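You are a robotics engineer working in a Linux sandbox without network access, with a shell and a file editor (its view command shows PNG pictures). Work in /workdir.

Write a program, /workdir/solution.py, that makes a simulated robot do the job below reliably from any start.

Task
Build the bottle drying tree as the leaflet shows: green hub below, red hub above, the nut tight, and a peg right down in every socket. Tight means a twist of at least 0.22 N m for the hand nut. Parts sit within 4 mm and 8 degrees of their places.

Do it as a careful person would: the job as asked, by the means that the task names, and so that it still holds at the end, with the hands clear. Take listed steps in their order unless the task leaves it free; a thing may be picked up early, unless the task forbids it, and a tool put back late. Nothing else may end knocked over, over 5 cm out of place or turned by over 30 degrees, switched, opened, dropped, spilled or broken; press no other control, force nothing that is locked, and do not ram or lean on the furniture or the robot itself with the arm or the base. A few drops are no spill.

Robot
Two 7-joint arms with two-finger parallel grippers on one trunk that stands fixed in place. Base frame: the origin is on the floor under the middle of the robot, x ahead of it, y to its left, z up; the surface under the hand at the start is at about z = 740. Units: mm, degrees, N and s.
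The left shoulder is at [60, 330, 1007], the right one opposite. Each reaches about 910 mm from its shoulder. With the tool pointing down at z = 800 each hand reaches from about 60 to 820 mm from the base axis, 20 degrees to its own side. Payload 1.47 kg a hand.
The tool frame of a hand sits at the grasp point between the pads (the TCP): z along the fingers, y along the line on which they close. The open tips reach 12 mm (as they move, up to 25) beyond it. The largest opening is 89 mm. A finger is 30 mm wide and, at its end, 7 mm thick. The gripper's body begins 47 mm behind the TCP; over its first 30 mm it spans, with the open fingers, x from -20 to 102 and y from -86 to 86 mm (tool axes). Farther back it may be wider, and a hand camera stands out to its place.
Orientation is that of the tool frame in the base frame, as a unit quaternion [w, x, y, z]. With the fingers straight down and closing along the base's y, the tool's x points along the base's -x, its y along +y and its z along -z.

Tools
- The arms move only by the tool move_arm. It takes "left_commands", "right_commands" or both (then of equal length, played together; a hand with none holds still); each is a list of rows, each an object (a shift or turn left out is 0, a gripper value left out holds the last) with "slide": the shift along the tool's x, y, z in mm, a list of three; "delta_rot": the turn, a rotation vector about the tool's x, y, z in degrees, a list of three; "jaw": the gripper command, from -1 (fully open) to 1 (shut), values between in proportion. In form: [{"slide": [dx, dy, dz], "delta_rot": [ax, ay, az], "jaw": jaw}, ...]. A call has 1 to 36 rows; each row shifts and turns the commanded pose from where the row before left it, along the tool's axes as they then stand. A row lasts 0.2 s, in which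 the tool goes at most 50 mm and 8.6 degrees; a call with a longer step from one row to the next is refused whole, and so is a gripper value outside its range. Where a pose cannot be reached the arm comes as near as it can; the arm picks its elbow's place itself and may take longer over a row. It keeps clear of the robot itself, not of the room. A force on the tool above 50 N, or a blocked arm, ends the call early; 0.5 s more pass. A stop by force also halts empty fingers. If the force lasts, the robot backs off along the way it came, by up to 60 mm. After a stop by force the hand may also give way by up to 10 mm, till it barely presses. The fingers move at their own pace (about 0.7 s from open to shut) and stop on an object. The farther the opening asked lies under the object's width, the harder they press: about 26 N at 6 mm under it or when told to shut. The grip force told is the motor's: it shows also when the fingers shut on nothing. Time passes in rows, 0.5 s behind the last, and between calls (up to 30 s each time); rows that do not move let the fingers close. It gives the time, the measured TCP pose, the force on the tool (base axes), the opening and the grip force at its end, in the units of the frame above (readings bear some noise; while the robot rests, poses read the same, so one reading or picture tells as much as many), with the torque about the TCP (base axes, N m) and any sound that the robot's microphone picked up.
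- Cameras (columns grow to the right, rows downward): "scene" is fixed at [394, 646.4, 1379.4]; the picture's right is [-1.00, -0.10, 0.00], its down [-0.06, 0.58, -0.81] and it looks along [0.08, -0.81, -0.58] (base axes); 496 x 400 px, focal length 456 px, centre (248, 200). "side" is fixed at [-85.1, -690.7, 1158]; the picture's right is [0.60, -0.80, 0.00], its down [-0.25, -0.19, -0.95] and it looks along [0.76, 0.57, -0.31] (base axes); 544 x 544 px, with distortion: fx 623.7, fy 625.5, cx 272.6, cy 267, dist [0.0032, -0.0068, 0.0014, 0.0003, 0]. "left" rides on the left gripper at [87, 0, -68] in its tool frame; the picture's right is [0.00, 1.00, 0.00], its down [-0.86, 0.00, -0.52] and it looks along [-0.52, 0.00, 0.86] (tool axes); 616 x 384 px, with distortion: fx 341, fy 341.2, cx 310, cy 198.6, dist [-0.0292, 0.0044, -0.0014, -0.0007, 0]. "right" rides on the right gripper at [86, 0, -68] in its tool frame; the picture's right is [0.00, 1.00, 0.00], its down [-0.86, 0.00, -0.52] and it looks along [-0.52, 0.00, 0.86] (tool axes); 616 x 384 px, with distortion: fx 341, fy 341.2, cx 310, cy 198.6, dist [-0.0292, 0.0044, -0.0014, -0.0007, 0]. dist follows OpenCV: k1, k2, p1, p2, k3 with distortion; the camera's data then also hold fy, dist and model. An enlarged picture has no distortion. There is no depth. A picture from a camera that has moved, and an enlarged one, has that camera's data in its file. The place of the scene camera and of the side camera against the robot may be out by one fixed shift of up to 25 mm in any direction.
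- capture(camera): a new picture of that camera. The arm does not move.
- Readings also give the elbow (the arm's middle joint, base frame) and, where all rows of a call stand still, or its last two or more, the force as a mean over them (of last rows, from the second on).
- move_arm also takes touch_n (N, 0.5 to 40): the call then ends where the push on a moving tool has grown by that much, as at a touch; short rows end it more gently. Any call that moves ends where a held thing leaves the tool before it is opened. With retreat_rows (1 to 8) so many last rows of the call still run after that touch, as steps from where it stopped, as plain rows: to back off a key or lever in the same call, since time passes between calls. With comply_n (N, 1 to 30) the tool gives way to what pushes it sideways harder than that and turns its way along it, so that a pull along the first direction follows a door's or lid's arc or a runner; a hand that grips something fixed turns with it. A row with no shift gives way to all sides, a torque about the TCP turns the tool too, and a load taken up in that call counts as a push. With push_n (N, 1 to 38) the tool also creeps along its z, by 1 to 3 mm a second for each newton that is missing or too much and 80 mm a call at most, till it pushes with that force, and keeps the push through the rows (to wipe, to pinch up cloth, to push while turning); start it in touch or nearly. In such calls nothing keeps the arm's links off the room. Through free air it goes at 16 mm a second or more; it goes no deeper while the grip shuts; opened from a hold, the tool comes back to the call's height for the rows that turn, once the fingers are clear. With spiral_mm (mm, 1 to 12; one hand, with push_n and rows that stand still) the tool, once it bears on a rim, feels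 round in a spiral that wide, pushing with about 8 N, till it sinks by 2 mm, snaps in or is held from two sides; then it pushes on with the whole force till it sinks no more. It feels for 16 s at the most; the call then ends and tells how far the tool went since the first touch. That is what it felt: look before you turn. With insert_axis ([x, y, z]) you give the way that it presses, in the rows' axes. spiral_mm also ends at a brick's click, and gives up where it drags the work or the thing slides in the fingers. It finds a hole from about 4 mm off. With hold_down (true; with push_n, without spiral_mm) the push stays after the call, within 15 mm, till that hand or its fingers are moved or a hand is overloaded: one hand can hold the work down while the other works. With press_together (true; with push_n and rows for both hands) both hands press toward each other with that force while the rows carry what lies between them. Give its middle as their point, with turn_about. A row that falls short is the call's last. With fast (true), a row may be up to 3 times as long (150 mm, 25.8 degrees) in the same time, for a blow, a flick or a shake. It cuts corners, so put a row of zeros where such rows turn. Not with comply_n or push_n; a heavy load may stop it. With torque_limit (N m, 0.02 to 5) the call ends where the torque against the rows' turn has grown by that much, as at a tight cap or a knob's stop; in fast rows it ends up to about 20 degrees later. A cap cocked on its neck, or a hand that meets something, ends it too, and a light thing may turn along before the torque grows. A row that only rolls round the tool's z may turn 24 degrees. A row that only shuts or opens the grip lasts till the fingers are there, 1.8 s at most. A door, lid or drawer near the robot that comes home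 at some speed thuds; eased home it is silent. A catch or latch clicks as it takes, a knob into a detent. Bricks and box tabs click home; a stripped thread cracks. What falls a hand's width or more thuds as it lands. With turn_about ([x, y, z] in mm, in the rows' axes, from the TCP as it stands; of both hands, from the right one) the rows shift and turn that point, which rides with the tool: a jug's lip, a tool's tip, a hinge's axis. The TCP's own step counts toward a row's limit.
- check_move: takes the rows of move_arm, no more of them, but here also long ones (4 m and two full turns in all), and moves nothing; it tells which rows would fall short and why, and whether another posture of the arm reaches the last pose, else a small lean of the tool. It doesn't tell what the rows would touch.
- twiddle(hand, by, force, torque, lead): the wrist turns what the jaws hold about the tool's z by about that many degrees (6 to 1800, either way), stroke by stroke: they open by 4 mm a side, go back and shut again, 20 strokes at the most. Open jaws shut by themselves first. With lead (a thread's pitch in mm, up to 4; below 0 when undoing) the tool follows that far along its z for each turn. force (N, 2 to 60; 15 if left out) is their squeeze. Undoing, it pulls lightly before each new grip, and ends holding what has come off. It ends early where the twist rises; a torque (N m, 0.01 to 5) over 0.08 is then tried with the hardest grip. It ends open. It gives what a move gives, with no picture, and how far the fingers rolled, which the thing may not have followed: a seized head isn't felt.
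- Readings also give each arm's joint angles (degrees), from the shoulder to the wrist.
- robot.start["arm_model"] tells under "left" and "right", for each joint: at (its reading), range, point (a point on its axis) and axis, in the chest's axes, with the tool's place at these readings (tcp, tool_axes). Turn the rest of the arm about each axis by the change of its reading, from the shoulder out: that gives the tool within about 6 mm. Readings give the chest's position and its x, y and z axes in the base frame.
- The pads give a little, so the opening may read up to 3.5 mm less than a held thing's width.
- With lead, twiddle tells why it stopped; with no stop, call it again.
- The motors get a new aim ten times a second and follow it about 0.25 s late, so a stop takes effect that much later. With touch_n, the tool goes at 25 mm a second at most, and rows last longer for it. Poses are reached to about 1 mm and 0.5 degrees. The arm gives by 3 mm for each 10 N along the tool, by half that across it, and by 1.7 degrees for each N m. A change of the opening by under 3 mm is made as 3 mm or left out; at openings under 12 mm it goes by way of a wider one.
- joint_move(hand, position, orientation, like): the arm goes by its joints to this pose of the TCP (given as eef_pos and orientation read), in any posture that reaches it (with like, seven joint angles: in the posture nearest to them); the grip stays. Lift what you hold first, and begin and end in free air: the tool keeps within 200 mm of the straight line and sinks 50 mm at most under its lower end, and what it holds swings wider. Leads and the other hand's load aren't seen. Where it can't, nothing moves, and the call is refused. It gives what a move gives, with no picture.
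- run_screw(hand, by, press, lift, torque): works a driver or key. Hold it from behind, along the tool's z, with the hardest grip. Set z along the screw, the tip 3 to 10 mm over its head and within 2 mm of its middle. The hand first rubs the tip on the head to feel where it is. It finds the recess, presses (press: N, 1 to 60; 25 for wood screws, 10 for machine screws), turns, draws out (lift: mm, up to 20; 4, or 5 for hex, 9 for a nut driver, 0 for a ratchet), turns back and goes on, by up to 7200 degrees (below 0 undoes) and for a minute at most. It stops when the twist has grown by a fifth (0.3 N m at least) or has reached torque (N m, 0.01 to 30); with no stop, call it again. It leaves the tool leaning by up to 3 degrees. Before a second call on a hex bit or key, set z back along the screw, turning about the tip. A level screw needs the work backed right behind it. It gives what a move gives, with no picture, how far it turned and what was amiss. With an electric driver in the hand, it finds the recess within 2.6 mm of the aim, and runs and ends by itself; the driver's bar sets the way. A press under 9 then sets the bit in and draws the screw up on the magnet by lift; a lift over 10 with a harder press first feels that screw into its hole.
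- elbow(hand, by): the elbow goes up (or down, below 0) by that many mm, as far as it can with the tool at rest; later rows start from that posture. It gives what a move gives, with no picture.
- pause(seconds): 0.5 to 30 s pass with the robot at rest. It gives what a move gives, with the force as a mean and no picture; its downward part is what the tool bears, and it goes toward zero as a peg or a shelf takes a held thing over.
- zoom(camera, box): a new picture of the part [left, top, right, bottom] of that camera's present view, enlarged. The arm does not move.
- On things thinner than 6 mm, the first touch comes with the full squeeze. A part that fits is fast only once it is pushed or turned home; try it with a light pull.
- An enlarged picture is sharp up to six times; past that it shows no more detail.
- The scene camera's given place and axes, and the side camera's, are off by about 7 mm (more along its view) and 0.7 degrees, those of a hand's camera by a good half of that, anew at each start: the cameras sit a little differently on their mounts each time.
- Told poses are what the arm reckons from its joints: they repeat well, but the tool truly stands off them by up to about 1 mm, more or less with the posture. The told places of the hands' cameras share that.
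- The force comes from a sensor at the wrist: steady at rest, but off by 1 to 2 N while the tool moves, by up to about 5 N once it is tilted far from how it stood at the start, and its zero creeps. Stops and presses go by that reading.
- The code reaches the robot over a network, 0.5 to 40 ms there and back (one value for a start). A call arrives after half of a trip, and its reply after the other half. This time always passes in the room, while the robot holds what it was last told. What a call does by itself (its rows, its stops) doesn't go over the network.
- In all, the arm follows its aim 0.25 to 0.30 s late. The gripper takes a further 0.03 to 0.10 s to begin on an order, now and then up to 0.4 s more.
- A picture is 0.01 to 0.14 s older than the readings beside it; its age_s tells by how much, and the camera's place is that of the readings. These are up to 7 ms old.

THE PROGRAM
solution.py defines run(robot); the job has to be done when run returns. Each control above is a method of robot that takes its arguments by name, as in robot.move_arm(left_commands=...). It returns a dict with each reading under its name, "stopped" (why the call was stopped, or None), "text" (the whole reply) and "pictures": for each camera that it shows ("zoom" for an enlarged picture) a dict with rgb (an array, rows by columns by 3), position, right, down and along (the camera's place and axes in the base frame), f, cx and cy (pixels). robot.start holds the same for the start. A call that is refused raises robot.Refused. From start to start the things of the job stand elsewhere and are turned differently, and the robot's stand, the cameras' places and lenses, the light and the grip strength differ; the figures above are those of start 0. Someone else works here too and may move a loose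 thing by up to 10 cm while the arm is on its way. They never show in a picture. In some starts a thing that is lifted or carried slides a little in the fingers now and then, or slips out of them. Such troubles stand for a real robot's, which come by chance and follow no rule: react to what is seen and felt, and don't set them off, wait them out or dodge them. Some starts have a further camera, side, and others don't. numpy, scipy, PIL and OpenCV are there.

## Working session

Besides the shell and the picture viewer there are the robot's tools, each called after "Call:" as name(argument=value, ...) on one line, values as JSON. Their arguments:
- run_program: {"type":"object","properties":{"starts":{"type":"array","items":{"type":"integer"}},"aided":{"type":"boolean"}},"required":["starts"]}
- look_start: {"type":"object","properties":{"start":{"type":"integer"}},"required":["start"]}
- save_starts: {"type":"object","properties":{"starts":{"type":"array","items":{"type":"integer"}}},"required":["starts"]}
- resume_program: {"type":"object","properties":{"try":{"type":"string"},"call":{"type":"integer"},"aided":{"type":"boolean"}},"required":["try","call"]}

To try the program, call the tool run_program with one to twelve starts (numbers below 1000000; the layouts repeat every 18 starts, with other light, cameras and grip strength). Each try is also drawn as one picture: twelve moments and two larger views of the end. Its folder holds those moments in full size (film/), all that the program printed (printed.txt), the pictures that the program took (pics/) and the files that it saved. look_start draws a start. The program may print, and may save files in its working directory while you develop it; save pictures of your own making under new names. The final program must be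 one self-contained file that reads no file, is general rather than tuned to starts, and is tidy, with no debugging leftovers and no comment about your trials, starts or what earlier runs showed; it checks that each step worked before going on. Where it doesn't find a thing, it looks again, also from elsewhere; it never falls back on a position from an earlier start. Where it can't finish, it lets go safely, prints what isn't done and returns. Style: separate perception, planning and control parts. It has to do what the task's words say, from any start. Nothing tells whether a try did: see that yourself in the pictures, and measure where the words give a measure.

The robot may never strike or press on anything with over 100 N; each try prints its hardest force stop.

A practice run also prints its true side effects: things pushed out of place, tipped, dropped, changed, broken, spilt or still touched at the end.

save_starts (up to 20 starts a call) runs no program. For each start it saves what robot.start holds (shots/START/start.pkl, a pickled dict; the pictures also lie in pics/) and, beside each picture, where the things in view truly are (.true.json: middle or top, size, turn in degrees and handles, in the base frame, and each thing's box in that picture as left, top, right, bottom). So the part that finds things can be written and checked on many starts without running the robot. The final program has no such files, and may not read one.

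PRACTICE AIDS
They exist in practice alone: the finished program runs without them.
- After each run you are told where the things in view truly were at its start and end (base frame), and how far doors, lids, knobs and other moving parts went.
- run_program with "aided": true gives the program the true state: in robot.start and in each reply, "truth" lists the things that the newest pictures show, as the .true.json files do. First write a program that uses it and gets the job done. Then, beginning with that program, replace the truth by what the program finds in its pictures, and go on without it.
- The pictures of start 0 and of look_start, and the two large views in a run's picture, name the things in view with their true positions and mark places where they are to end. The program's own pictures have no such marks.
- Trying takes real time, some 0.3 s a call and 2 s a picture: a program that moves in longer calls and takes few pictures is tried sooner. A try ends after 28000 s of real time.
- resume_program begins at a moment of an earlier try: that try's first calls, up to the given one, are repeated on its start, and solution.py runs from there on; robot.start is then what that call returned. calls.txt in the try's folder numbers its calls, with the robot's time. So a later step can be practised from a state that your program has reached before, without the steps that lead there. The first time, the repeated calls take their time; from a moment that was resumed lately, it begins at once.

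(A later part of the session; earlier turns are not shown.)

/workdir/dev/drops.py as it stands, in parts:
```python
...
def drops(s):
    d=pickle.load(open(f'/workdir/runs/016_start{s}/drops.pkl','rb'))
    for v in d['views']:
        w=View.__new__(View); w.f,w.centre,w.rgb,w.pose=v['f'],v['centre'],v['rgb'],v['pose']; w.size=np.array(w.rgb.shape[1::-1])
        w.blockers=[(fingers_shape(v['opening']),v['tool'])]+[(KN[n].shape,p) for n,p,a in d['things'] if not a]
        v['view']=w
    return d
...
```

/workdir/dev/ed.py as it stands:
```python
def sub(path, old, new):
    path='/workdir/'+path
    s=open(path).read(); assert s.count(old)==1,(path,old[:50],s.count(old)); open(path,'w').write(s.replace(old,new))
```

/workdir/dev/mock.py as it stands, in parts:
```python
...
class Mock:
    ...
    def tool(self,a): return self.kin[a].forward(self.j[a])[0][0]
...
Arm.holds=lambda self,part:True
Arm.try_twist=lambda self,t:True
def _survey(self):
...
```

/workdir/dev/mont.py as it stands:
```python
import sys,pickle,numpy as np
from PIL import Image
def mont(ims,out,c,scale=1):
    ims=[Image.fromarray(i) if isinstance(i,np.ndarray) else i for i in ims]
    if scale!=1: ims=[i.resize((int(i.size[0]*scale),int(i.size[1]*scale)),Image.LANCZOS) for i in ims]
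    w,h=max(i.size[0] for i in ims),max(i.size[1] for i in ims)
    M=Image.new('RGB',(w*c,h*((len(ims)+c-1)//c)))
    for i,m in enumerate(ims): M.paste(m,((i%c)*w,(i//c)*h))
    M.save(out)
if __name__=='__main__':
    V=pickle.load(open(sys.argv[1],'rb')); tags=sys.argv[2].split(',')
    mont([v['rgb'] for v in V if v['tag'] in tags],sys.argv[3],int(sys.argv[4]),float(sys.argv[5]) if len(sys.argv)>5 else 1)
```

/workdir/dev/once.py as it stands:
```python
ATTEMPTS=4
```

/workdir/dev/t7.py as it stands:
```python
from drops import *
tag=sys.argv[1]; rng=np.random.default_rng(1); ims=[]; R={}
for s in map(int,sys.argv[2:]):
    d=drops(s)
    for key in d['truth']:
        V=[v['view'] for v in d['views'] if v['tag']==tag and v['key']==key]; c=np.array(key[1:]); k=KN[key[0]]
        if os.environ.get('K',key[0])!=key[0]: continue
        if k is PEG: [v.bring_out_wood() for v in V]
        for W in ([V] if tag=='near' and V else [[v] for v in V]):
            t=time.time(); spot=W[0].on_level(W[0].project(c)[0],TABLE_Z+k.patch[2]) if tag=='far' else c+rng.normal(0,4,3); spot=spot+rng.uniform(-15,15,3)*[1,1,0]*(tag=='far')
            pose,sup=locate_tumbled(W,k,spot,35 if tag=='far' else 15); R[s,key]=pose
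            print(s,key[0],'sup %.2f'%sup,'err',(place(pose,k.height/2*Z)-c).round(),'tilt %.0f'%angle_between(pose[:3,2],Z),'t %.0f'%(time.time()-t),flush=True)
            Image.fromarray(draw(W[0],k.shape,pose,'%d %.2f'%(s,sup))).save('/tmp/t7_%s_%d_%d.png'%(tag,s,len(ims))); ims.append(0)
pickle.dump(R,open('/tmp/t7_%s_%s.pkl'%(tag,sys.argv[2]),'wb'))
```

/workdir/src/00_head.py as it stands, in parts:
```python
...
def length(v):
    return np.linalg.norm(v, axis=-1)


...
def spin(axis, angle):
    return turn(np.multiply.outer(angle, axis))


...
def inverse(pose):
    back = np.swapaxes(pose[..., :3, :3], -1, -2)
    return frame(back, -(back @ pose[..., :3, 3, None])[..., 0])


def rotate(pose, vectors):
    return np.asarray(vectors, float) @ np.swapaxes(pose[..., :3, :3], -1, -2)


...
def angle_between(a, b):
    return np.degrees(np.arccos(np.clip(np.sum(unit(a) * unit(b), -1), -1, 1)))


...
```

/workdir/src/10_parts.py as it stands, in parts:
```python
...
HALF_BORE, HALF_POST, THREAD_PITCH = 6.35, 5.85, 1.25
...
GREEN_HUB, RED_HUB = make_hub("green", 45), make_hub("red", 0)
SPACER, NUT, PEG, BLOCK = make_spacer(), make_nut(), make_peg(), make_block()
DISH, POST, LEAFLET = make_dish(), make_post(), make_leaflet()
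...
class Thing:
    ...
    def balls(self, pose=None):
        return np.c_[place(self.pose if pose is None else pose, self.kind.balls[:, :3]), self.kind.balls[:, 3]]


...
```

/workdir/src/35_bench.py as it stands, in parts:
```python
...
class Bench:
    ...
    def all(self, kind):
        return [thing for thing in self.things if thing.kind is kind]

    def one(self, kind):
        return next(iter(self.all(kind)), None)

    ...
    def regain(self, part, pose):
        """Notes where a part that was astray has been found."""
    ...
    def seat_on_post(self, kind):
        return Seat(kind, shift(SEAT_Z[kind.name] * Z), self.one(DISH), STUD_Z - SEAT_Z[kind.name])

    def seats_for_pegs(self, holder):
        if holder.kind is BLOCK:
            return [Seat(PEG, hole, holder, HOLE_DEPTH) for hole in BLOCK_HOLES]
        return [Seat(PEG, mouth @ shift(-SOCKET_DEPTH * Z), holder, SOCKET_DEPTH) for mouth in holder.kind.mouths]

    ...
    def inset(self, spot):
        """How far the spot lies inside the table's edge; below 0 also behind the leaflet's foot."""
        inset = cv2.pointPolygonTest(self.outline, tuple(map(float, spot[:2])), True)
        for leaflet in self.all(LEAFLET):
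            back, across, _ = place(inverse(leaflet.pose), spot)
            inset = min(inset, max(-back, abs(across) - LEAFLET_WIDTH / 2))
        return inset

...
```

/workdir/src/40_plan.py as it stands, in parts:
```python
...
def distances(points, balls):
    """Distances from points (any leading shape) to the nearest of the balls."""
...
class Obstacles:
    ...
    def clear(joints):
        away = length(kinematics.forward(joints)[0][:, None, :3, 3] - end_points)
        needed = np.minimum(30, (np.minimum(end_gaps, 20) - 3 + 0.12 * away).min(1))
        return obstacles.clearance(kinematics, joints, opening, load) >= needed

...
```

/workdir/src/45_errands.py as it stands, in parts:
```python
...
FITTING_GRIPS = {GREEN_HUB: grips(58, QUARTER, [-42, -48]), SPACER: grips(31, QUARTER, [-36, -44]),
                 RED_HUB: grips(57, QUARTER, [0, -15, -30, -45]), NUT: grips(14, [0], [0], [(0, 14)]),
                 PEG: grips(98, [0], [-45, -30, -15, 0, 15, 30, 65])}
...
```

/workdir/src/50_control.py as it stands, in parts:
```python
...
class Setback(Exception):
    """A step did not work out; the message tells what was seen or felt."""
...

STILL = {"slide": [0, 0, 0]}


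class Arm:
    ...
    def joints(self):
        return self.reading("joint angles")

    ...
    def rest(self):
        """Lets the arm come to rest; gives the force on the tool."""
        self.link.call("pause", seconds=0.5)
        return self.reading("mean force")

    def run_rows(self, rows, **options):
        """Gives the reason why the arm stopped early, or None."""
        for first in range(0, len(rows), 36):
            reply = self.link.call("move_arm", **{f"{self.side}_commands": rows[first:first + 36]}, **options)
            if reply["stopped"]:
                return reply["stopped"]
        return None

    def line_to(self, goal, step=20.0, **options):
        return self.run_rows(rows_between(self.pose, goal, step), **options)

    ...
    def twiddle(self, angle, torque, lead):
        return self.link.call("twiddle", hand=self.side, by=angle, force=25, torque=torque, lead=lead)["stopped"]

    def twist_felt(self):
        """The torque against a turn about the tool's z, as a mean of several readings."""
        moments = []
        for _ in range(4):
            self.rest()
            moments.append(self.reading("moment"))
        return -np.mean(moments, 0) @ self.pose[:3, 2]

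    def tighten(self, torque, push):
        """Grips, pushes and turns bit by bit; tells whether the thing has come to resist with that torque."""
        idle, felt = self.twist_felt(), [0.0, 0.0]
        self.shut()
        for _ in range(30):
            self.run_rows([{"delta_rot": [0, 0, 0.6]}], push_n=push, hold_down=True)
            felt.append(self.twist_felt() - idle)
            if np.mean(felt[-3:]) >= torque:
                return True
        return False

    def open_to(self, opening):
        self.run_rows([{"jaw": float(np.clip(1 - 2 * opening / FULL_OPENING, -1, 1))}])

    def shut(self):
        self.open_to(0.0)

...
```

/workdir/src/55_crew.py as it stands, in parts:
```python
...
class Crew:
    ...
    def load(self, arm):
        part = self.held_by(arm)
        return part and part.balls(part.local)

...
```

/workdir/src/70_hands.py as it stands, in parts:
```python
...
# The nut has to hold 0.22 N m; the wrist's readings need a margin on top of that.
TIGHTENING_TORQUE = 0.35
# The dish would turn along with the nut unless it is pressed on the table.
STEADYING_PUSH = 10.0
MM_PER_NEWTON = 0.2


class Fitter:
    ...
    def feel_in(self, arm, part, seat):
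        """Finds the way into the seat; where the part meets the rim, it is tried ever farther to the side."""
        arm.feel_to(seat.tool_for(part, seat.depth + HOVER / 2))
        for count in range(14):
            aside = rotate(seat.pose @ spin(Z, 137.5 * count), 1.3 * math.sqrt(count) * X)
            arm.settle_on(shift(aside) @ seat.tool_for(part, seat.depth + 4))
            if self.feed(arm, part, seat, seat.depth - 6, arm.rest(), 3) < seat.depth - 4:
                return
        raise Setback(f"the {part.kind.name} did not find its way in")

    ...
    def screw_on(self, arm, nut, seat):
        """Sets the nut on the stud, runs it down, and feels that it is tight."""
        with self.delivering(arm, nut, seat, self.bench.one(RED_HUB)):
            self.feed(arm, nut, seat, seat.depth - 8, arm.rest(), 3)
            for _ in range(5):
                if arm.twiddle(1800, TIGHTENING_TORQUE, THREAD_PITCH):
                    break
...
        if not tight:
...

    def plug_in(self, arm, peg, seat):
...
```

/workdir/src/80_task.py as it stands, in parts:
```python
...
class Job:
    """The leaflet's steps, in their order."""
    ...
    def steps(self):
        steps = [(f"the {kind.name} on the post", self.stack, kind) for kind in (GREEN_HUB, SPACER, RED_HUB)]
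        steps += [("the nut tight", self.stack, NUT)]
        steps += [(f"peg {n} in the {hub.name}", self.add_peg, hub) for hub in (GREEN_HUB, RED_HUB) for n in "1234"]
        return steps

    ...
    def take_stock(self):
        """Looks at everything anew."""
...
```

```bash
cd /workdir/runs/019*; grep twist feed.txt | awk 'NR<=2 || NR%8==0 || (NR>60&&NR<66)' | tr -s ' '; grep -v twist feed.txt | tr -s ' ' | head -50; grep "stop\|height_in\|press_home\|SETB" log.txt | cut -c1-150
```

```text
[31] twist [599. -29.5 962.4] -94.3 F [-0.5 -1.2 -0.6] M [ 0.15 -0.08 -0.02] 57.7
[32] twist [599. -29.5 962.4] -94.3 F [-0.5 -1.2 -0.6] M [ 0.15 -0.07 -0.02] 57.7
[40] twist [599. -29.5 962.1] -94.8 F [-4.6 -3.6 9.5] M [ 0.18 -0.1 -0.06] 38.9
[50] twist [599. -29.1 961.5] -95.9 F [-4.5 -3.7 9.5] M [0.05 0.07 0.02] 38.9
[60] twist [598.9 -29. 961.1] -97.1 F [-4.7 -3.9 9.7] M [0.03 0.25 0.04] 38.3
[70] twist [599.3 -28.9 960.7] -98.6 F [-5. -3.8 9.6] M [0.14 0.02 0.05] 38.3
[80] twist [599.3 -28.8 960.4] -99.4 F [-4.9 -2.7 9.4] M [0.04 0.08 0.01] 38.3
[90] twist [599.4 -28.6 959.5] -101.0 F [-2.2 -1.2 9. ] M [ 0.08 0.24 -0.11] 38.0
[100] twist [599.2 -28.9 958.8] -102.4 F [-3.1 -1.9 10.3] M [ 0.08 0.24 -0.09] 38.0
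[107] twist [599.2 -28.8 958.3] -103.3 F [-3.3 -2.3 10.5] M [0.11 0.1 0.05] 37.7
[108] twist [599.2 -28.8 958.3] -103.5 F [-3.3 -2.1 10.5] M [ 0.11 0.11 -0.02] 37.7
[109] twist [599.3 -28.8 958.2] -103.6 F [-3.3 -2. 10.3] M [ 0.05 0.16 -0.08] 37.7
[110] twist [599.3 -28.7 958.1] -103.6 F [-3.2 -1.9 10.2] M [ 0.21 -0.21 -0.15] 37.7
[112] twist [599.3 -28.6 958. ] -104.1 F [-2.6 -1.7 9. ] M [ 0.18 0.04 -0.01] 37.7
[120] twist [599.3 -28.7 957.7] -104.5 F [-2.8 -1.6 9.1] M [ 0.22 -0.26 -0.23] 37.7
[130] twist [599.4 -28.6 957.1] -105.8 F [-2.9 -1.6 10.2] M [ 0.2 -0.18 -0.21] 37.1
[140] twist [599.4 -28.7 956.4] -107.2 F [-2.7 -1.4 9.1] M [ 0.16 0.07 -0.15] 37.1
[150] twist [599.3 -28.5 955.6] -108.4 F [-3.2 -1.2 9.1] M [ 0.23 -0.32 -0.28] 36.8
[160] twist [599.3 -28.6 955.1] -109.6 F [-3.2 -1.3 10.2] M [ 0.17 -0.15 -0.16] 36.5
[170] twist [599.5 -28.2 954.2] -110.7 F [-2.9 -1. 9.3] M [ 0.16 -0.24 -0.11] 36.0
[180] twist [599.5 -28.4 953.5] -111.6 F [-3.3 -1.4 10.2] M [ 0.23 -0.23 -0.12] 35.7
[191] twist [599.7 -28.2 953.1] -112.8 F [-4. -2.1 12.9] M [ 0.29 -0.05 0.08] 35.7
[201] twist [599.8 -28.2 952.7] -114.3 F [-5.2 -3. 14.3] M [0.26 0.03 0.1 ] 36.0
[211] twist [599.9 -28.1 952.3] -115.9 F [-4.9 -3. 14.6] M [0.03 0.1 0.27] 36.0
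[221] twist [599.9 -28. 952. ] -117.2 F [-5.2 -2.9 14.3] M [-0.1 0. 0.25] 36.0
[231] twist [599.8 -27.9 951.9] -119.0 F [-5.2 -2.8 14.5] M [0.18 0.02 0.13] 36.0
[241] twist [599.9 -27.9 951.6] -120.7 F [-3.2 -1.6 13.6] M [0.05 0.1 0.19] 36.0
[27] nut at [ 0.5 -1. -0.1] F [-0. -0. -0.1]
[28] nut at [ 0.5 -1. -0.2] F [-0. 0. -0.2]
[303] peg at [-0.2 -0.3 31.5] F [-0. 0. 0.]
[305] peg at [-0.2 -0.7 23.4] F [0.1 0. 0.1]
[307] peg at [-0. 0.1 21.6] F [-1.5 -0.7 2.3]
[308] peg at [-0. 0.1 21.6] F [-1.5 -0.8 2.5]
[310] peg at [-0. 0.1 21.6] F [0. 0. 0.1]
[312] peg at [ 0.2 -0. 21.7] F [0.1 0.4 2.7]
[314] peg at [ 0.2 0. 21.6] F [-0.1 0.3 5. ]
[316] peg at [-0. 0.1 21.5] F [0.5 0.3 7.6]
[318] peg at [-0.2 -0.1 19.4] F [1.8 0.8 8.1]
[320] peg at [-0.4 -0.2 16.7] F [2.4 0.9 8.2]
[322] peg at [-0.4 -0. 13.9] F [1.5 0. 8.6]
[324] peg at [-0.4 0.1 10.7] F [0.9 0.5 8.4]
[326] peg at [-0.4 -0. 7.9] F [0.5 0.4 8.6]
[328] peg at [-0.5 -0.1 4.6] F [-0.6 -0.4 8.7]
[330] peg at [-0.3 -0.2 1.6] F [-0.2 -0.3 8.9]
[332] peg at [-0.4 -0.3 1.5] F [-0.9 -0.2 11.5]
[334] peg at [-0.4 -0.2 1.4] F [-0.5 -0.5 14.7]
[336] peg at [-0.5 -0.3 1.4] F [-0. -0.5 17.5]
[338] peg at [-0.6 -0.3 1.2] F [ 1.2 -0.3 19.9]
[340] peg at [-1. -0.4 1.3] F [ 1. 0.8 -1.8]
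[392] peg at [ 0.1 -0.1 30.9] F [-0.1 -0. -0. ]
[394] peg at [-0.4 0.1 22.4] F [-0.1 0.1 0.2]
[396] peg at [ 0.5 -0.3 21.7] F [-0.1 0.3 0.2]
[397] peg at [ 0.5 -0.3 21.7] F [-0.1 0.3 0.2]
[399] peg at [ 0.5 -0.3 21.7] F [ 0. 0. -0.]
[401] peg at [-0.1 0. 20.3] F [-0. -1. 4.9]
[403] peg at [-0.2 -0. 19.5] F [-0.1 -0.6 5.9]
[405] peg at [-0. 0.2 17.6] F [-0.8 -0.3 6.8]
[407] peg at [ 0.4 0. 14.7] F [-0.9 -0.7 7.2]
[409] peg at [ 0.2 -0.3 11.2] F [-0.3 -0.8 7.1]
[411] peg at [0.3 0. 8.7] F [-1.1 -0.4 7.2]
[413] peg at [0.5 0.1 5.6] F [-1.3 -0.2 7.3]
[415] peg at [0.1 0. 2. ] F [-0.6 -0.9 7. ]
[417] peg at [0.5 0.2 0.7] F [-1. -0.8 8. ]
[419] peg at [0.5 0.3 0.6] F [ 0.4 -1.1 11.9]
[421] peg at [0.3 0.7 0.6] F [ 0.2 -1.8 15.8]
[423] peg at [0. 0.8 0.5] F [ 0.7 -2.2 18.6]
[425] peg at [-0.6 0.3 -1.6] F [ 0.5 -0.7 19.3]
[427] peg at [-0.6 0.4 -3.3] F [-0. -0.9 19.5]
[429] peg at [-0.2 0.5 -6.5] F [-0.6 -1.1 20. ]
[430] peg at [-0.1 0.6 -6.7] F [-0.5 -0.9 19.7]
[29]       stop: twiddle the twist at the wrist rose to the torque asked for
[250] > height_in  nut[599. -29. 934.] nut[599. -29. 934.]
[254] < height_in -0.02
[339]       stop: move_arm touch
[343] > height_in  peg[617. -34. 888.] peg[617. -34. 888.]
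[346] < height_in 1.44
[434] > height_in  peg[604. -11. 889.] peg[604. -11. 889.]
[438] < height_in 0.60
```

```bash
cd /workdir/runs/; grep "nut\|twiddle" 019*/log.txt | head -12| tr -s ' ' | cut -c1-150; sed -n '/> pick errand.* nut/,/twiddle/p' 017_start39/log.txt | tr -s ' '| cut -c1-150; cd ..; python3 - <<'EOF'
import sys,glob
sys.path.insert(0,'dev')
from mont import mont
from PIL import Image
F=sorted(glob.glob('runs/017_start39/fit/*nut*'))[-6:-3]+sorted(glob.glob('runs/019*/fit/*nut*'))[1:4]
mont([Image.open(f) for f in F],'/tmp/m.png',3,0.8)
EOF
```

```text
[12] > pick errand(1.13 right nut[599. -29. 934.] tilt 0 to nut[599. -29. 934.]) 0.00
[17] fit 2 nut sup 0.89 at [598.81 -29.29 934.06] yaw 87.5 op 50.8 d [ -0.32 -0.04 0.06 0. 0. -19.02]
[20] fit 3 nut sup 0.90 at [599.11 -29.52 934.15] yaw 87.4 op 50.8 d [-0.22 -0.3 0.09 -0. -0. -0.08]
[23] fit 4 nut sup 0.89 at [598.96 -30.05 934.1 ] yaw 87.2 op 50.8 d [-0.53 0.12 -0.04 0. -0. -0.24]
[25] > screw_on right nut[599. -30. 934.] nut[599. -29. 934.]
[29] stop: twiddle the twist at the wrist rose to the torque asked for
[29] twiddle 1.0 2 [599.0, -29.5, 962.4]
[247] > let_go right nut[600. -28. 923.]
[250] > height_in nut[599. -29. 934.] nut[599. -29. 934.]
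[254] fit 5 nut sup 0.89 at [599.08 -29.36 933.98] yaw -36.2 op 50.8 d [ 0.47 -0.26 -0.02 0.32 0.29 -22.75]
```

View /tmp/m.png

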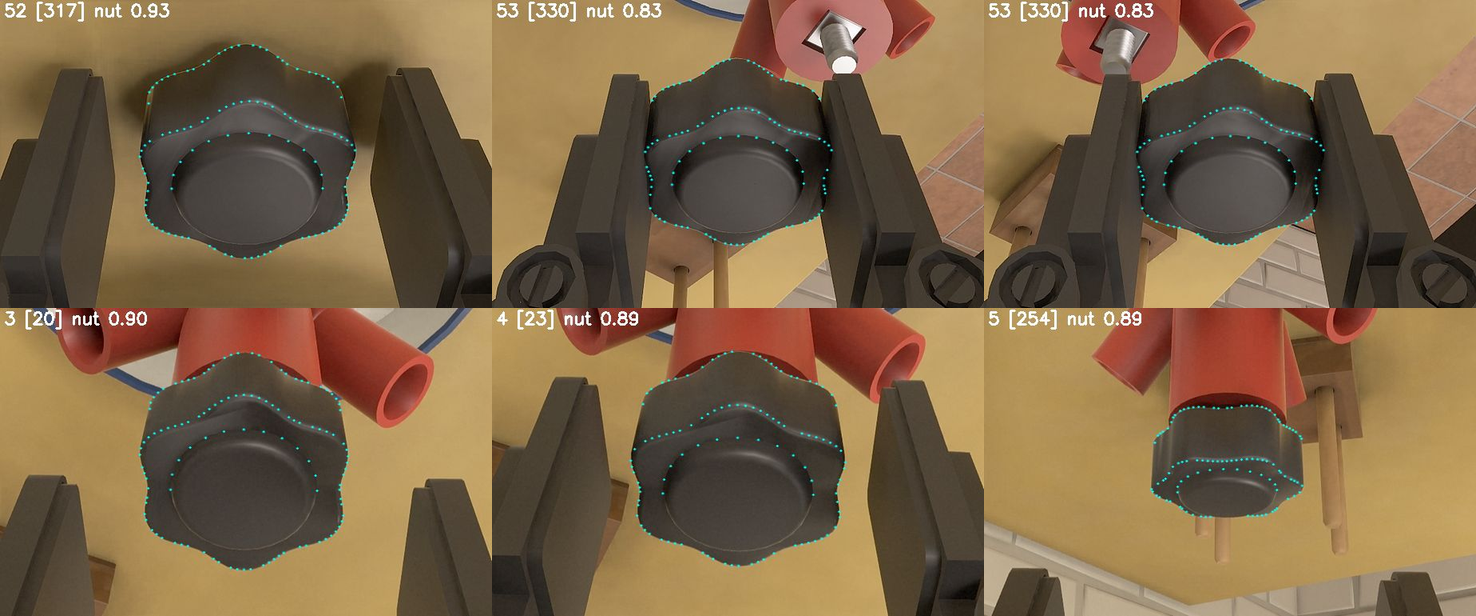

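```bash
cd /workdir/dev; export OMP_NUM_THREADS=1; python3 - <<'EOF'
from ed import sub
s=open('/workdir/src/50_control.py').read()
i,j=s.index("    def tighten("),s.index("    def open_to(")
s=s[:i]+'''    def tighten(self, torque, push):
        """Grips, pushes and turns bit by bit, up to that torque; gives the most that was steadily felt."""
        idle_twist, idle, felt, most = self.twist_felt(), self.rest(), [0.0, 0.0], 0.0
        self.shut()
        while most < torque and len(felt) < 40:
            give = MM_PER_NEWTON * rotate(inverse(self.pose), self.rest() - idle) * [1, 1, 0]
            angle = 3.0 if felt[-1] < torque / 2 else 1.2
            self.run_rows([{"slide": give.tolist(), "delta_rot": [0, 0, angle]}], push_n=push, hold_down=True)
            felt.append(self.twist_felt() - idle_twist)
            most = max(most, np.mean(felt[-3:]))
        return most

'''+s[j:]
s=s.replace('''STILL = {"slide": [0, 0, 0]}
''','''STILL = {"slide": [0, 0, 0]}
MM_PER_NEWTON = 0.2
''')
open('/workdir/src/50_control.py','w').write(s)
sub('src/70_hands.py',"MM_PER_NEWTON = 0.2\n","")
sub('src/70_hands.py',"TIGHTENING_TORQUE = 0.35\n","PROOF_TORQUE, TIGHTENING_TORQUE = 0.3, 0.38\n")
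sub('src/70_hands.py','''                if arm.twiddle(1800, TIGHTENING_TORQUE, THREAD_PITCH):
                    break
            tight = arm.tighten(TIGHTENING_TORQUE, STEADYING_PUSH)
        if not tight:
            raise Setback(f"the nut still turns at less than {TIGHTENING_TORQUE} N m")
''','''                if arm.twiddle(1800, PROOF_TORQUE, THREAD_PITCH):
                    break
            torque = arm.tighten(TIGHTENING_TORQUE, STEADYING_PUSH)
        if torque < PROOF_TORQUE:
            raise Setback(f"the nut took a twist of only {torque:.2f} N m")
        print(f"The nut took a twist of {torque:.2f} N m.")
''')
sub('src/70_hands.py',"arm.rest(), 3) < seat.depth - 4:","arm.rest(), 3) < seat.depth - 3:")
sub('dev/mock.py',"Arm.try_twist=lambda self,t:True","Arm.tighten=lambda self,t,p:t\nScout.close_up=lambda *a:None\nScout.pinpoint=lambda *a:None")
EOF
grep -h "twiddle" ../runs/017_start39/calls.txt; python3 - <<'EOF'
import pickle
st=pickle.load(open('/workdir/shots/0/start.pkl','rb')); print(st['arm_model']['left']['range'])
EOF
python3 mock.py 7 8 9 > /tmp/m1.txt & python3 mock.py 3 4 16; wait; cat /tmp/m1.txt
```

```text
345 533.4 s twiddle
346 596.7 s twiddle
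347 633.4 s twiddle
[[-175.0, 175.0], [-116.0, 118.0], [-175.0, 175.0], [-3.0, 181.0], [-175.0, 175.0], [-95.0, 178.0], [-175.0, 175.0]]
The nut took a twist of 0.38 N m.
The drying tree is built.
3 calls 626 cpu 30 l-42:1.2 l-44:1.7 r-30:1.0 r0:1.5 r-15:1.0 r30:1.0 l30:0.9 l-15:0.9 l65:1.3 r15:1.0 r15:1.0 l-15:0.9 min leeway 56
The nut took a twist of 0.38 N m.
The drying tree is built.
4 calls 651 cpu 30 l-48:1.2 l-44:1.6 r-30:1.2 r-15:1.2 l0:1.4 r30:1.2 l30:1.0 l15:1.0 r-15:0.9 l65:1.4 r15:1.0 r15:1.0 l-15:0.9 min leeway 56
The nut took a twist of 0.38 N m.
The drying tree is built.
16 calls 634 cpu 31 r-48:1.5 l-44:1.3 r-30:0.9 r0:1.3 l30:1.2 r30:1.0 r-15:1.0 r15:1.0 l65:1.5 l15:1.1 l15:1.0 r-15:0.9 min leeway 56
The nut took a twist of 0.38 N m.
The drying tree is built.
7 calls 648 cpu 34 l-42:1.7 r-44:1.5 r-30:0.9 r0:1.2 l15:1.0 r30:0.9 l-15:0.8 r-15:0.8 l15:0.9 r-15:0.9 r15:0.9 l-15:0.9 min leeway 49
The nut took a twist of 0.38 N m.
The drying tree is built.
8 calls 632 cpu 33 l-48:0.9 l-44:1.3 l-30:1.0 l0:1.3 r-45:1.3 r15:0.9 l-15:0.9 l-15:0.8 r-15:0.9 r-30:0.9 l15:0.9 l-15:0.9 min leeway 56
The nut took a twist of 0.38 N m.
The drying tree is built.
9 calls 667 cpu 31 r-48:1.1 l-44:1.4 r-30:1.5 r-15:1.3 l0:1.2 r30:1.0 r-15:0.9 l-30:0.9 l-15:0.8 l65:1.3 r15:1.0 r15:1.0 l-15:0.8 min leeway 56
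```

```bash
cd /workdir/dev; export OMP_NUM_THREADS=1; python3 - <<'EOF'
from ed import sub
sub('src/50_control.py','''        idle_twist, idle, felt, most''','''        rolled = self.joints[6] * np.sign(self.kinematics.axes[6] @ self.kinematics.tool[:3, 2])
        self.line_to(self.pose @ spin(Z, min(0.0, 50 - rolled)))
        idle_twist, idle, felt, most''')
sub('src/50_control.py','''"""Grips, pushes and turns bit by bit, up to that torque; gives the most that was steadily felt."""''','''"""Winds the wrist back, grips, pushes and turns bit by bit, up to that torque; gives the most that it felt."""''')
EOF
cat > mock2.py <<'EOF'
"""Dry run of taking up fallen parts: recorded poses, turned about the dish, in other layouts."""
from mock import *
import mock,io,contextlib
mock.PRESS=False
C=pickle.load(open('/workdir/data/fallen.pkl','rb'))
def trial(i,rep):
    rng=np.random.default_rng([i,rep]); name,rel=C[i]; kind=next(k for k in FITTING_GRIPS if k.name==name)
    while True:
        s=int(rng.integers(18)); r=Mock(s); job=Job(r); job.take_stock(); b=job.bench; dish=b.one(DISH)
        pose=dish.pose@spin(Z,rng.uniform(0,360))@rel; part=b.all(kind)[0]
        if b.inset(pose[:3,3])>60 and (distances(part.balls(pose)[:,:3],b.balls([part,dish,b.one(POST)]))>15).all(): break
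    for k in (GREEN_HUB,SPACER,RED_HUB,NUT):
        if k is kind: break
        p=b.one(k); p.local,p.holder=b.seat_on_post(k).local,dish; job.done.append(p)
    if kind is PEG:
        for p,seat in zip(b.all(PEG)[1:rng.integers(8)+1],b.seats_for_pegs(b.one(GREEN_HUB))+b.seats_for_pegs(b.one(RED_HUB))):
            p.local,p.holder=seat.local,seat.holder; job.done.append(p)
    b.regain(part,pose); PICKS.clear(); t=time.process_time(); m=part.middle; _,action,k=job.steps()[len(job.done)]
    try:
        with contextlib.redirect_stdout(io.StringIO()): action(k)
        res='ok'
    except Setback as e: res='FAIL '+str(e)
    print(i,rep,name,'L%d'%s,'r %.0f az %.0f z %.0f tilt %.0f'%(length((m-dish.pose[:3,3])[:2]),np.degrees(np.arctan2(*(m-dish.pose[:3,3])[1::-1])),m[2]-740,angle_between(pose[:3,2],Z)),'cpu %.0f'%(time.process_time()-t),*PICKS,res,flush=True)
if __name__=='__main__':
    for rep in map(int,sys.argv[1].split(',')):
        for i in map(int,sys.argv[2].split(',')) if len(sys.argv)>2 else range(len(C)): trial(i,rep)
EOF
cat > /tmp/bg.sh <<'EOF'
cd /workdir/dev; export OMP_NUM_THREADS=1
python3 t7.py near 0 1 2 4 5 > /tmp/t7a.txt 2>&1 & python3 t7.py near 7 8 9 10 12 > /tmp/t7b.txt 2>&1; wait
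python3 - <<'E'
from drops import *
C=[]
for f in (0,7):
    for (s,key),pose in pickle.load(open(f'/tmp/t7_near_{f}.pkl','rb')).items():
        dish=next(p for n,p,a in drops(s)['things'] if n=='dish'); C.append((key[0],inverse(dish)@pose))
pickle.dump(sorted(C,key=lambda c:c[0]),open('/workdir/data/fallen.pkl','wb'))
E
python3 mock2.py 0 > /tmp/f0.txt 2>&1 & python3 mock2.py 1 > /tmp/f1.txt 2>&1; wait
EOF
nohup bash /tmp/bg.sh >/tmp/bg.out 2>&1 &
./build.sh dbg.py once.py
```

```text
2150 solution.py
```

Call:
run_program(starts=[43,45,52,21,36,37,38,41])

```text
start 43: the program ran to its end; ended at 1714 s after 1281 calls; force stops 0; side effects: tree peg0 is still touched; picture: runs/020_start43/film.png
truly, at the start (base frame, mm): drip dish middle [381.0, 20.0, 844.0], turned 88.0 degrees; green hub middle [422.0, 256.0, 770.0], turned -131.0 degrees; red hub middle [434.0, -247.0, 770.0], turned -156.0 degrees; spacer middle [608.0, -24.0, 760.0], turned 108.0 degrees; drying peg middle [523.0, 252.0, 805.0], turned -79.0 degrees; drying peg middle [602.0, 267.0, 805.0], turned -79.0 degrees; drying peg middle [533.0, 203.0, 805.0], turned -79.0 degrees; drying peg middle [611.0, 218.0, 805.0], turned -79.0 degrees; drying peg middle [469.0, -399.0, 805.0], turned -87.0 degrees; drying peg middle [549.0, -395.0, 805.0], turned -87.0 degrees; drying peg middle [471.0, -449.0, 805.0], turned -87.0 degrees; drying peg middle [551.0, -445.0, 805.0], turned -87.0 degrees; hand nut middle [544.0, -267.0, 751.0], turned 155.0 degrees; peg block middle [510.0, -422.0, 755.0], turned -87.0 degrees; leaflet middle [748.0, -370.0, 873.0], turned -110.0 degrees; peg block middle [567.0, 235.0, 755.0], turned -79.0 degrees
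truly, at the end (base frame, mm): drip dish middle [381.0, 20.0, 844.0], turned 87.0 degrees; green hub middle [381.0, 20.0, 804.0], turned -2.0 degrees; red hub middle [381.0, 20.0, 904.0], turned 175.0 degrees; spacer middle [381.0, 20.0, 854.0], turned 177.0 degrees; drying peg middle [320.0, 401.0, 1115.0], turned -47.0 degrees; drying peg middle [337.0, -21.0, 834.0], turned 90.0 degrees; drying peg middle [533.0, 203.0, 805.0], turned -79.0 degrees; drying peg middle [611.0, 218.0, 805.0], turned -79.0 degrees; drying peg middle [469.0, -399.0, 805.0], turned -87.0 degrees; drying peg middle [549.0, -395.0, 805.0], turned -87.0 degrees; drying peg middle [340.0, 64.0, 834.0], turned 84.0 degrees; drying peg middle [422.0, -26.0, 835.0], turned -70.0 degrees; hand nut middle [381.0, 20.0, 945.0], turned 143.0 degrees; peg block middle [510.0, -422.0, 755.0], turned -87.0 degrees
Setback with the green hub on the post: the red hub is not where it was
The nut took a twist of 0.40 N m.
Setback with peg 3 in the green hub: the peg met no bottom, so it is not in the socket
Setback with peg 4 in the green hub: the peg met no bottom, so it is not in the socket
Setback with peg 4 in the green hub: the peg met no bottom, so it is not in the socket
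Setback with peg 4 in the green hub: the peg is not in the fingers as it was gripped
Setback with peg 4 in the green hub: the peg is not in the fingers as it was gripped
Setback on leaving: the peg is not in the fingers as it was gripped
Not done: peg 4 in the green hub; peg 1 in the red hub; peg 2 in the red hub; peg 3 in the red hub; peg 4 in the red hub

start 45: the program ran to its end; ended at 2090 s after 1515 calls; force stops 0; side effects: none; picture: runs/020_start45/film.png
truly, at the start (base frame, mm): drip dish middle [639.0, 80.0, 844.0], turned -94.0 degrees; green hub middle [421.0, -108.0, 770.0], turned 22.0 degrees; red hub middle [537.0, -300.0, 770.0], turned -16.0 degrees; spacer middle [539.0, 412.0, 760.0], turned -153.0 degrees; drying peg middle [370.0, 250.0, 805.0], turned -59.0 degrees; drying peg middle [439.0, 291.0, 805.0], turned -59.0 degrees; drying peg middle [396.0, 207.0, 805.0], turned -59.0 degrees; drying peg middle [465.0, 248.0, 805.0], turned -59.0 degrees; drying peg middle [604.0, -413.0, 805.0], turned -88.0 degrees; drying peg middle [684.0, -410.0, 805.0], turned -88.0 degrees; drying peg middle [606.0, -463.0, 805.0], turned -88.0 degrees; drying peg middle [686.0, -460.0, 805.0], turned -88.0 degrees; hand nut middle [747.0, -260.0, 751.0], turned 177.0 degrees; peg block middle [417.0, 249.0, 755.0], turned -59.0 degrees; peg block middle [645.0, -437.0, 755.0], turned -88.0 degrees
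truly, at the end (base frame, mm): drip dish middle [639.0, 80.0, 844.0], turned -94.0 degrees; green hub middle [640.0, 80.0, 804.0], turned -94.0 degrees; red hub middle [640.0, 80.0, 904.0], turned 176.0 degrees; spacer middle [640.0, 80.0, 854.0], turned 175.0 degrees; drying peg middle [685.0, 119.0, 834.0], turned 67.0 degrees; drying peg middle [643.0, 140.0, 933.0], turned 170.0 degrees; drying peg middle [600.0, 126.0, 834.0], turned -115.0 degrees; drying peg middle [580.0, 85.0, 934.0], turned -115.0 degrees; drying peg middle [679.0, 34.0, 833.0], turned 36.0 degrees; drying peg middle [635.0, 20.0, 933.0], turned -95.0 degrees; drying peg middle [594.0, 41.0, 834.0], turned 109.0 degrees; drying peg middle [699.0, 75.0, 934.0], turned -53.0 degrees; hand nut middle [639.0, 80.0, 945.0], turned -150.0 degrees; peg block middle [417.0, 249.0, 755.0], turned -59.0 degrees
Setback with the green hub on the post: stopped in row 9 (right hand): the held thing left the tool; the commanded pose is now the measured one
The nut took a twist of 0.38 N m.
Setback with peg 1 in the red hub: the red hub is not where it was
Setback with peg 1 in the red hub: the red hub is not where it was
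The drying tree is built.

start 52: the program ran to its end; ended at 2028 s after 1496 calls; force stops 0; side effects: none; picture: runs/020_start52/film.png
truly, at the start (base frame, mm): drip dish middle [600.0, -30.0, 844.0], turned -89.0 degrees; green hub middle [610.0, 170.0, 770.0], turned 124.0 degrees; red hub middle [460.0, -255.0, 770.0], turned -105.0 degrees; spacer middle [497.0, 218.0, 760.0], turned 79.0 degrees; drying peg middle [732.0, 242.0, 805.0], turned -117.0 degrees; drying peg middle [803.0, 206.0, 805.0], turned -117.0 degrees; drying peg middle [709.0, 198.0, 805.0], turned -117.0 degrees; drying peg middle [780.0, 161.0, 805.0], turned -117.0 degrees; drying peg middle [561.0, -388.0, 805.0], turned -63.0 degrees; drying peg middle [632.0, -351.0, 805.0], turned -63.0 degrees; drying peg middle [584.0, -433.0, 805.0], turned -63.0 degrees; drying peg middle [655.0, -396.0, 805.0], turned -63.0 degrees; hand nut middle [638.0, -220.0, 751.0], turned 62.0 degrees; peg block middle [608.0, -392.0, 755.0], turned -63.0 degrees
truly, at the end (base frame, mm): drip dish middle [600.0, -30.0, 844.0], turned -89.0 degrees; green hub middle [600.0, -30.0, 804.0], turned 91.0 degrees; red hub middle [600.0, -30.0, 904.0], turned 0.0 degrees; spacer middle [599.0, -30.0, 854.0], turned 90.0 degrees; drying peg middle [601.0, 30.0, 934.0], turned 137.0 degrees; drying peg middle [642.0, 14.0, 833.0], turned -85.0 degrees; drying peg middle [660.0, -29.0, 934.0], turned -113.0 degrees; drying peg middle [558.0, -73.0, 833.0], turned 143.0 degrees; drying peg middle [540.0, -30.0, 934.0], turned 68.0 degrees; drying peg middle [642.0, -73.0, 834.0], turned 37.0 degrees; drying peg middle [557.0, 12.0, 833.0], turned 38.0 degrees; drying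 peg middle [599.0, -90.0, 933.0], turned -64.0 degrees; hand nut middle [600.0, -30.0, 945.0], turned 85.0 degrees
The nut took a twist of 0.35 N m.
Setback with peg 2 in the red hub: the peg is not where it was
Setback with peg 4 in the red hub: the peg met no bottom, so it is not in the socket
The drying tree is built.

start 21: the program ran to its end; ended at 2596 s after 2010 calls; force stops 0; side effects: none; picture: runs/020_start21/film.png
truly, at the start (base frame, mm): drip dish middle [600.0, 21.0, 844.0], turned -91.0 degrees; green hub middle [438.0, 209.0, 770.0], turned -49.0 degrees; red hub middle [530.0, -159.0, 770.0], turned -3.0 degrees; spacer middle [730.0, 233.0, 760.0], turned -165.0 degrees; drying peg middle [488.0, 360.0, 805.0], turned -103.0 degrees; drying peg middle [566.0, 343.0, 805.0], turned -103.0 degrees; drying peg middle [477.0, 312.0, 805.0], turned -103.0 degrees; drying peg middle [556.0, 294.0, 805.0], turned -103.0 degrees; drying peg middle [586.0, -307.0, 805.0], turned -99.0 degrees; drying peg middle [665.0, -320.0, 805.0], turned -99.0 degrees; drying peg middle [578.0, -356.0, 805.0], turned -99.0 degrees; drying peg middle [657.0, -369.0, 805.0], turned -99.0 degrees; hand nut middle [667.0, -131.0, 751.0], turned -11.0 degrees; peg block middle [522.0, 327.0, 755.0], turned -103.0 degrees; peg block middle [621.0, -338.0, 755.0], turned -99.0 degrees
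truly, at the end (base frame, mm): drip dish middle [600.0, 22.0, 844.0], turned -92.0 degrees; green hub middle [600.0, 21.0, 804.0], turned 89.0 degrees; red hub middle [600.0, 22.0, 904.0], turned 176.0 degrees; spacer middle [600.0, 22.0, 854.0], turned 176.0 degrees; drying peg middle [559.0, 65.0, 834.0], turned 107.0 degrees; drying peg middle [604.0, 82.0, 933.0], turned -106.0 degrees; drying peg middle [540.0, 25.0, 933.0], turned -157.0 degrees; drying peg middle [644.0, 63.0, 833.0], turned 171.0 degrees; drying peg middle [557.0, -20.0, 834.0], turned 71.0 degrees; drying peg middle [596.0, -39.0, 933.0], turned -120.0 degrees; drying peg middle [641.0, -23.0, 833.0], turned -21.0 degrees; drying peg middle [660.0, 18.0, 933.0], turned -157.0 degrees; hand nut middle [600.0, 22.0, 945.0], turned -42.0 degrees; peg block middle [522.0, 327.0, 755.0], turned -103.0 degrees
Setback with the nut tight: the nut took a twist of only 0.27 N m
Setback with the nut tight: the nut took a twist of only 0.29 N m
The nut took a twist of 0.35 N m.
Setback with peg 1 in the red hub: the red hub is not where it was
Setback with peg 1 in the red hub: the red hub is not where it was
The drying tree is built.

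start 36: the program ran to its end; ended at 1584 s after 1154 calls; force stops 0; side effects: none; picture: runs/020_start36/film.png
truly, at the start (base frame, mm): drip dish middle [566.0, -75.0, 844.0], turned 75.0 degrees; green hub middle [377.0, 53.0, 770.0], turned -39.0 degrees; red hub middle [359.0, -238.0, 770.0], turned 151.0 degrees; spacer middle [571.0, 110.0, 760.0], turned -149.0 degrees; drying peg middle [527.0, 261.0, 805.0], turned -88.0 degrees; drying peg middle [606.0, 264.0, 805.0], turned -88.0 degrees; drying peg middle [528.0, 211.0, 805.0], turned -88.0 degrees; drying peg middle [608.0, 214.0, 805.0], turned -88.0 degrees; drying peg middle [412.0, -383.0, 805.0], turned -105.0 degrees; drying peg middle [490.0, -404.0, 805.0], turned -105.0 degrees; drying peg middle [399.0, -432.0, 805.0], turned -105.0 degrees; drying peg middle [477.0, -452.0, 805.0], turned -105.0 degrees; hand nut middle [502.0, -300.0, 751.0], turned 19.0 degrees; peg block middle [444.0, -418.0, 755.0], turned -105.0 degrees; leaflet middle [778.0, -366.0, 873.0], turned -108.0 degrees; peg block middle [567.0, 238.0, 755.0], turned -88.0 degrees
truly, at the end (base frame, mm): drip dish middle [566.0, -75.0, 844.0], turned 75.0 degrees; green hub middle [566.0, -75.0, 804.0], turned 165.0 degrees; red hub middle [566.0, -75.0, 904.0], turned 76.0 degrees; spacer middle [566.0, -75.0, 854.0], turned 74.0 degrees; drying peg middle [514.0, -104.0, 834.0], turned -68.0 degrees; drying peg middle [618.0, -45.0, 833.0], turned 143.0 degrees; drying peg middle [537.0, -22.0, 834.0], turned 93.0 degrees; drying peg middle [580.0, -17.0, 933.0], turned -105.0 degrees; drying peg middle [507.0, -61.0, 933.0], turned -63.0 degrees; drying peg middle [624.0,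 -90.0, 934.0], turned 117.0 degrees; drying peg middle [595.0, -128.0, 833.0], turned -128.0 degrees; drying peg middle [550.0, -134.0, 933.0], turned 27.0 degrees; hand nut middle [566.0, -75.0, 945.0], turned 21.0 degrees; peg block middle [445.0, -418.0, 755.0], turned -105.0 degrees
The nut took a twist of 0.38 N m.
The drying tree is built.

start 37: the program ran to its end; ended at 1766 s after 1312 calls; force stops 0; side effects: none; picture: runs/020_start37/film.png
truly, at the start (base frame, mm): drip dish middle [450.0, -20.0, 844.0], turned -174.0 degrees; green hub middle [399.0, 290.0, 770.0], turned -149.0 degrees; red hub middle [309.0, -245.0, 770.0], turned -4.0 degrees; spacer middle [675.0, 243.0, 760.0], turned 136.0 degrees; drying peg middle [477.0, 214.0, 805.0], turned -83.0 degrees; drying peg middle [557.0, 224.0, 805.0], turned -83.0 degrees; drying peg middle [484.0, 164.0, 805.0], turned -83.0 degrees; drying peg middle [563.0, 175.0, 805.0], turned -83.0 degrees; drying peg middle [454.0, -300.0, 805.0], turned -136.0 degrees; drying peg middle [510.0, -358.0, 805.0], turned -136.0 degrees; drying peg middle [418.0, -335.0, 805.0], turned -136.0 degrees; drying peg middle [474.0, -393.0, 805.0], turned -136.0 degrees; hand nut middle [473.0, -214.0, 751.0], turned -85.0 degrees; peg block middle [464.0, -347.0, 755.0], turned -136.0 degrees; leaflet middle [713.0, -356.0, 873.0], turned -113.0 degrees; peg block middle [520.0, 194.0, 755.0], turned -83.0 degrees
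truly, at the end (base frame, mm): drip dish middle [450.0, -20.0, 844.0], turned -175.0 degrees; green hub middle [450.0, -20.0, 804.0], turned -84.0 degrees; red hub middle [450.0, -19.0, 904.0], turned -85.0 degrees; spacer middle [450.0, -19.0, 854.0], turned 97.0 degrees; drying peg middle [489.0, 26.0, 833.0], turned -47.0 degrees; drying peg middle [411.0, -67.0, 833.0], turned 90.0 degrees; drying peg middle [446.0, 40.0, 934.0], turned 161.0 degrees; drying peg middle [510.0, -15.0, 933.0], turned 159.0 degrees; drying peg middle [390.0, -24.0, 934.0], turned -43.0 degrees; drying peg middle [457.0, -80.0, 933.0], turned -21.0 degrees; drying peg middle [496.0, -58.0, 834.0], turned -152.0 degrees; drying peg middle [403.0, 19.0, 833.0], turned 73.0 degrees; hand nut middle [450.0, -20.0, 945.0], turned -89.0 degrees; peg block middle [464.0, -346.0, 755.0], turned -135.0 degrees
The nut took a twist of 0.39 N m.
The drying tree is built.

start 38: the program ran to its end; ended at 1736 s after 1231 calls; force stops 0; side effects: none; picture: runs/020_start38/film.png
truly, at the start (base frame, mm): drip dish middle [619.0, 53.0, 844.0], turned -80.0 degrees; green hub middle [443.0, 202.0, 770.0], turned -20.0 degrees; red hub middle [519.0, -156.0, 770.0], turned -98.0 degrees; spacer middle [653.0, 360.0, 760.0], turned -88.0 degrees; drying peg middle [424.0, 369.0, 805.0], turned -60.0 degrees; drying peg middle [493.0, 410.0, 805.0], turned -60.0 degrees; drying peg middle [450.0, 326.0, 805.0], turned -60.0 degrees; drying peg middle [518.0, 367.0, 805.0], turned -60.0 degrees; drying peg middle [526.0, -268.0, 805.0], turned -82.0 degrees; drying peg middle [605.0, -256.0, 805.0], turned -82.0 degrees; drying peg middle [533.0, -317.0,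 805.0], turned -82.0 degrees; drying peg middle [612.0, -306.0, 805.0], turned -82.0 degrees; hand nut middle [777.0, -139.0, 751.0], turned -145.0 degrees; peg block middle [471.0, 368.0, 755.0], turned -60.0 degrees; peg block middle [569.0, -287.0, 755.0], turned -82.0 degrees
truly, at the end (base frame, mm): drip dish middle [618.0, 53.0, 844.0], turned -80.0 degrees; green hub middle [619.0, 53.0, 804.0], turned -80.0 degrees; red hub middle [619.0, 53.0, 904.0], turned 9.0 degrees; spacer middle [618.0, 53.0, 854.0], turned -84.0 degrees; drying peg middle [569.0, 87.0, 833.0], turned -132.0 degrees; drying peg middle [678.0, 63.0, 934.0], turned 35.0 degrees; drying peg middle [653.0, 103.0, 833.0], turned -174.0 degrees; drying peg middle [611.0, 112.0, 934.0], turned 165.0 degrees; drying peg middle [584.0, 4.0, 834.0], turned 104.0 degrees; drying peg middle [559.0, 43.0, 933.0], turned 36.0 degrees; drying peg middle [629.0, -6.0, 934.0], turned -81.0 degrees; drying peg middle [668.0, 18.0, 833.0], turned 48.0 degrees; hand nut middle [618.0, 53.0, 945.0], turned -79.0 degrees; peg block middle [471.0, 368.0, 755.0], turned -59.0 degrees
The nut took a twist of 0.38 N m.
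The drying tree is built.

start 41: the program ran to its end; ended at 2090 s after 1516 calls; force stops 0; side effects: none; picture: runs/020_start41/film.png
truly, at the start (base frame, mm): drip dish middle [595.0, -83.0, 844.0], turned 31.0 degrees; green hub middle [393.0, 35.0, 770.0], turned -40.0 degrees; red hub middle [474.0, -302.0, 770.0], turned 76.0 degrees; spacer middle [443.0, 212.0, 760.0], turned 66.0 degrees; drying peg middle [580.0, 189.0, 805.0], turned -99.0 degrees; drying peg middle [659.0, 177.0, 805.0], turned -99.0 degrees; drying peg middle [572.0, 140.0, 805.0], turned -99.0 degrees; drying peg middle [651.0, 127.0, 805.0], turned -99.0 degrees; drying peg middle [552.0, -473.0, 805.0], turned -110.0 degrees; drying peg middle [628.0, -501.0, 805.0], turned -110.0 degrees; drying peg middle [535.0, -520.0, 805.0], turned -110.0 degrees; drying peg middle [611.0, -548.0, 805.0], turned -110.0 degrees; hand nut middle [581.0, -334.0, 751.0], turned 119.0 degrees; peg block middle [615.0, 158.0, 755.0], turned -99.0 degrees; peg block middle [581.0, -511.0, 755.0], turned -110.0 degrees
truly, at the end (base frame, mm): drip dish middle [578.0, -175.0, 844.0], turned 26.0 degrees; green hub middle [579.0, -175.0, 804.0], turned 116.0 degrees; red hub middle [578.0, -175.0, 904.0], turned 22.0 degrees; spacer middle [578.0, -175.0, 854.0], turned -61.0 degrees; drying peg middle [556.0, -120.0, 934.0], turned 85.0 degrees; drying peg middle [634.0, -152.0, 933.0], turned -26.0 degrees; drying peg middle [558.0, -232.0, 834.0], turned 138.0 degrees; drying peg middle [598.0, -118.0, 833.0], turned -82.0 degrees; drying peg middle [521.0, -156.0, 833.0], turned -124.0 degrees; drying peg middle [601.0, -231.0, 933.0], turned -68.0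 degrees; drying peg middle [523.0, -197.0, 934.0], turned -4.0 degrees; drying peg middle [636.0, -195.0, 833.0], turned 7.0 degrees; hand nut middle [578.0, -175.0, 945.0], turned 113.0 degrees
Setback with the green hub on the post: the post is not where it was
Setback with the green hub on the post: the right arm was stopped: stopped (right hand): the held thing left the tool; the commanded pose is now the measured one
The nut took a twist of 0.38 N m.
Setback with peg 3 in the green hub: the right arm was stopped: stopped (right hand): the held thing left the tool; the commanded pose is now the measured one
The drying tree is built.
```

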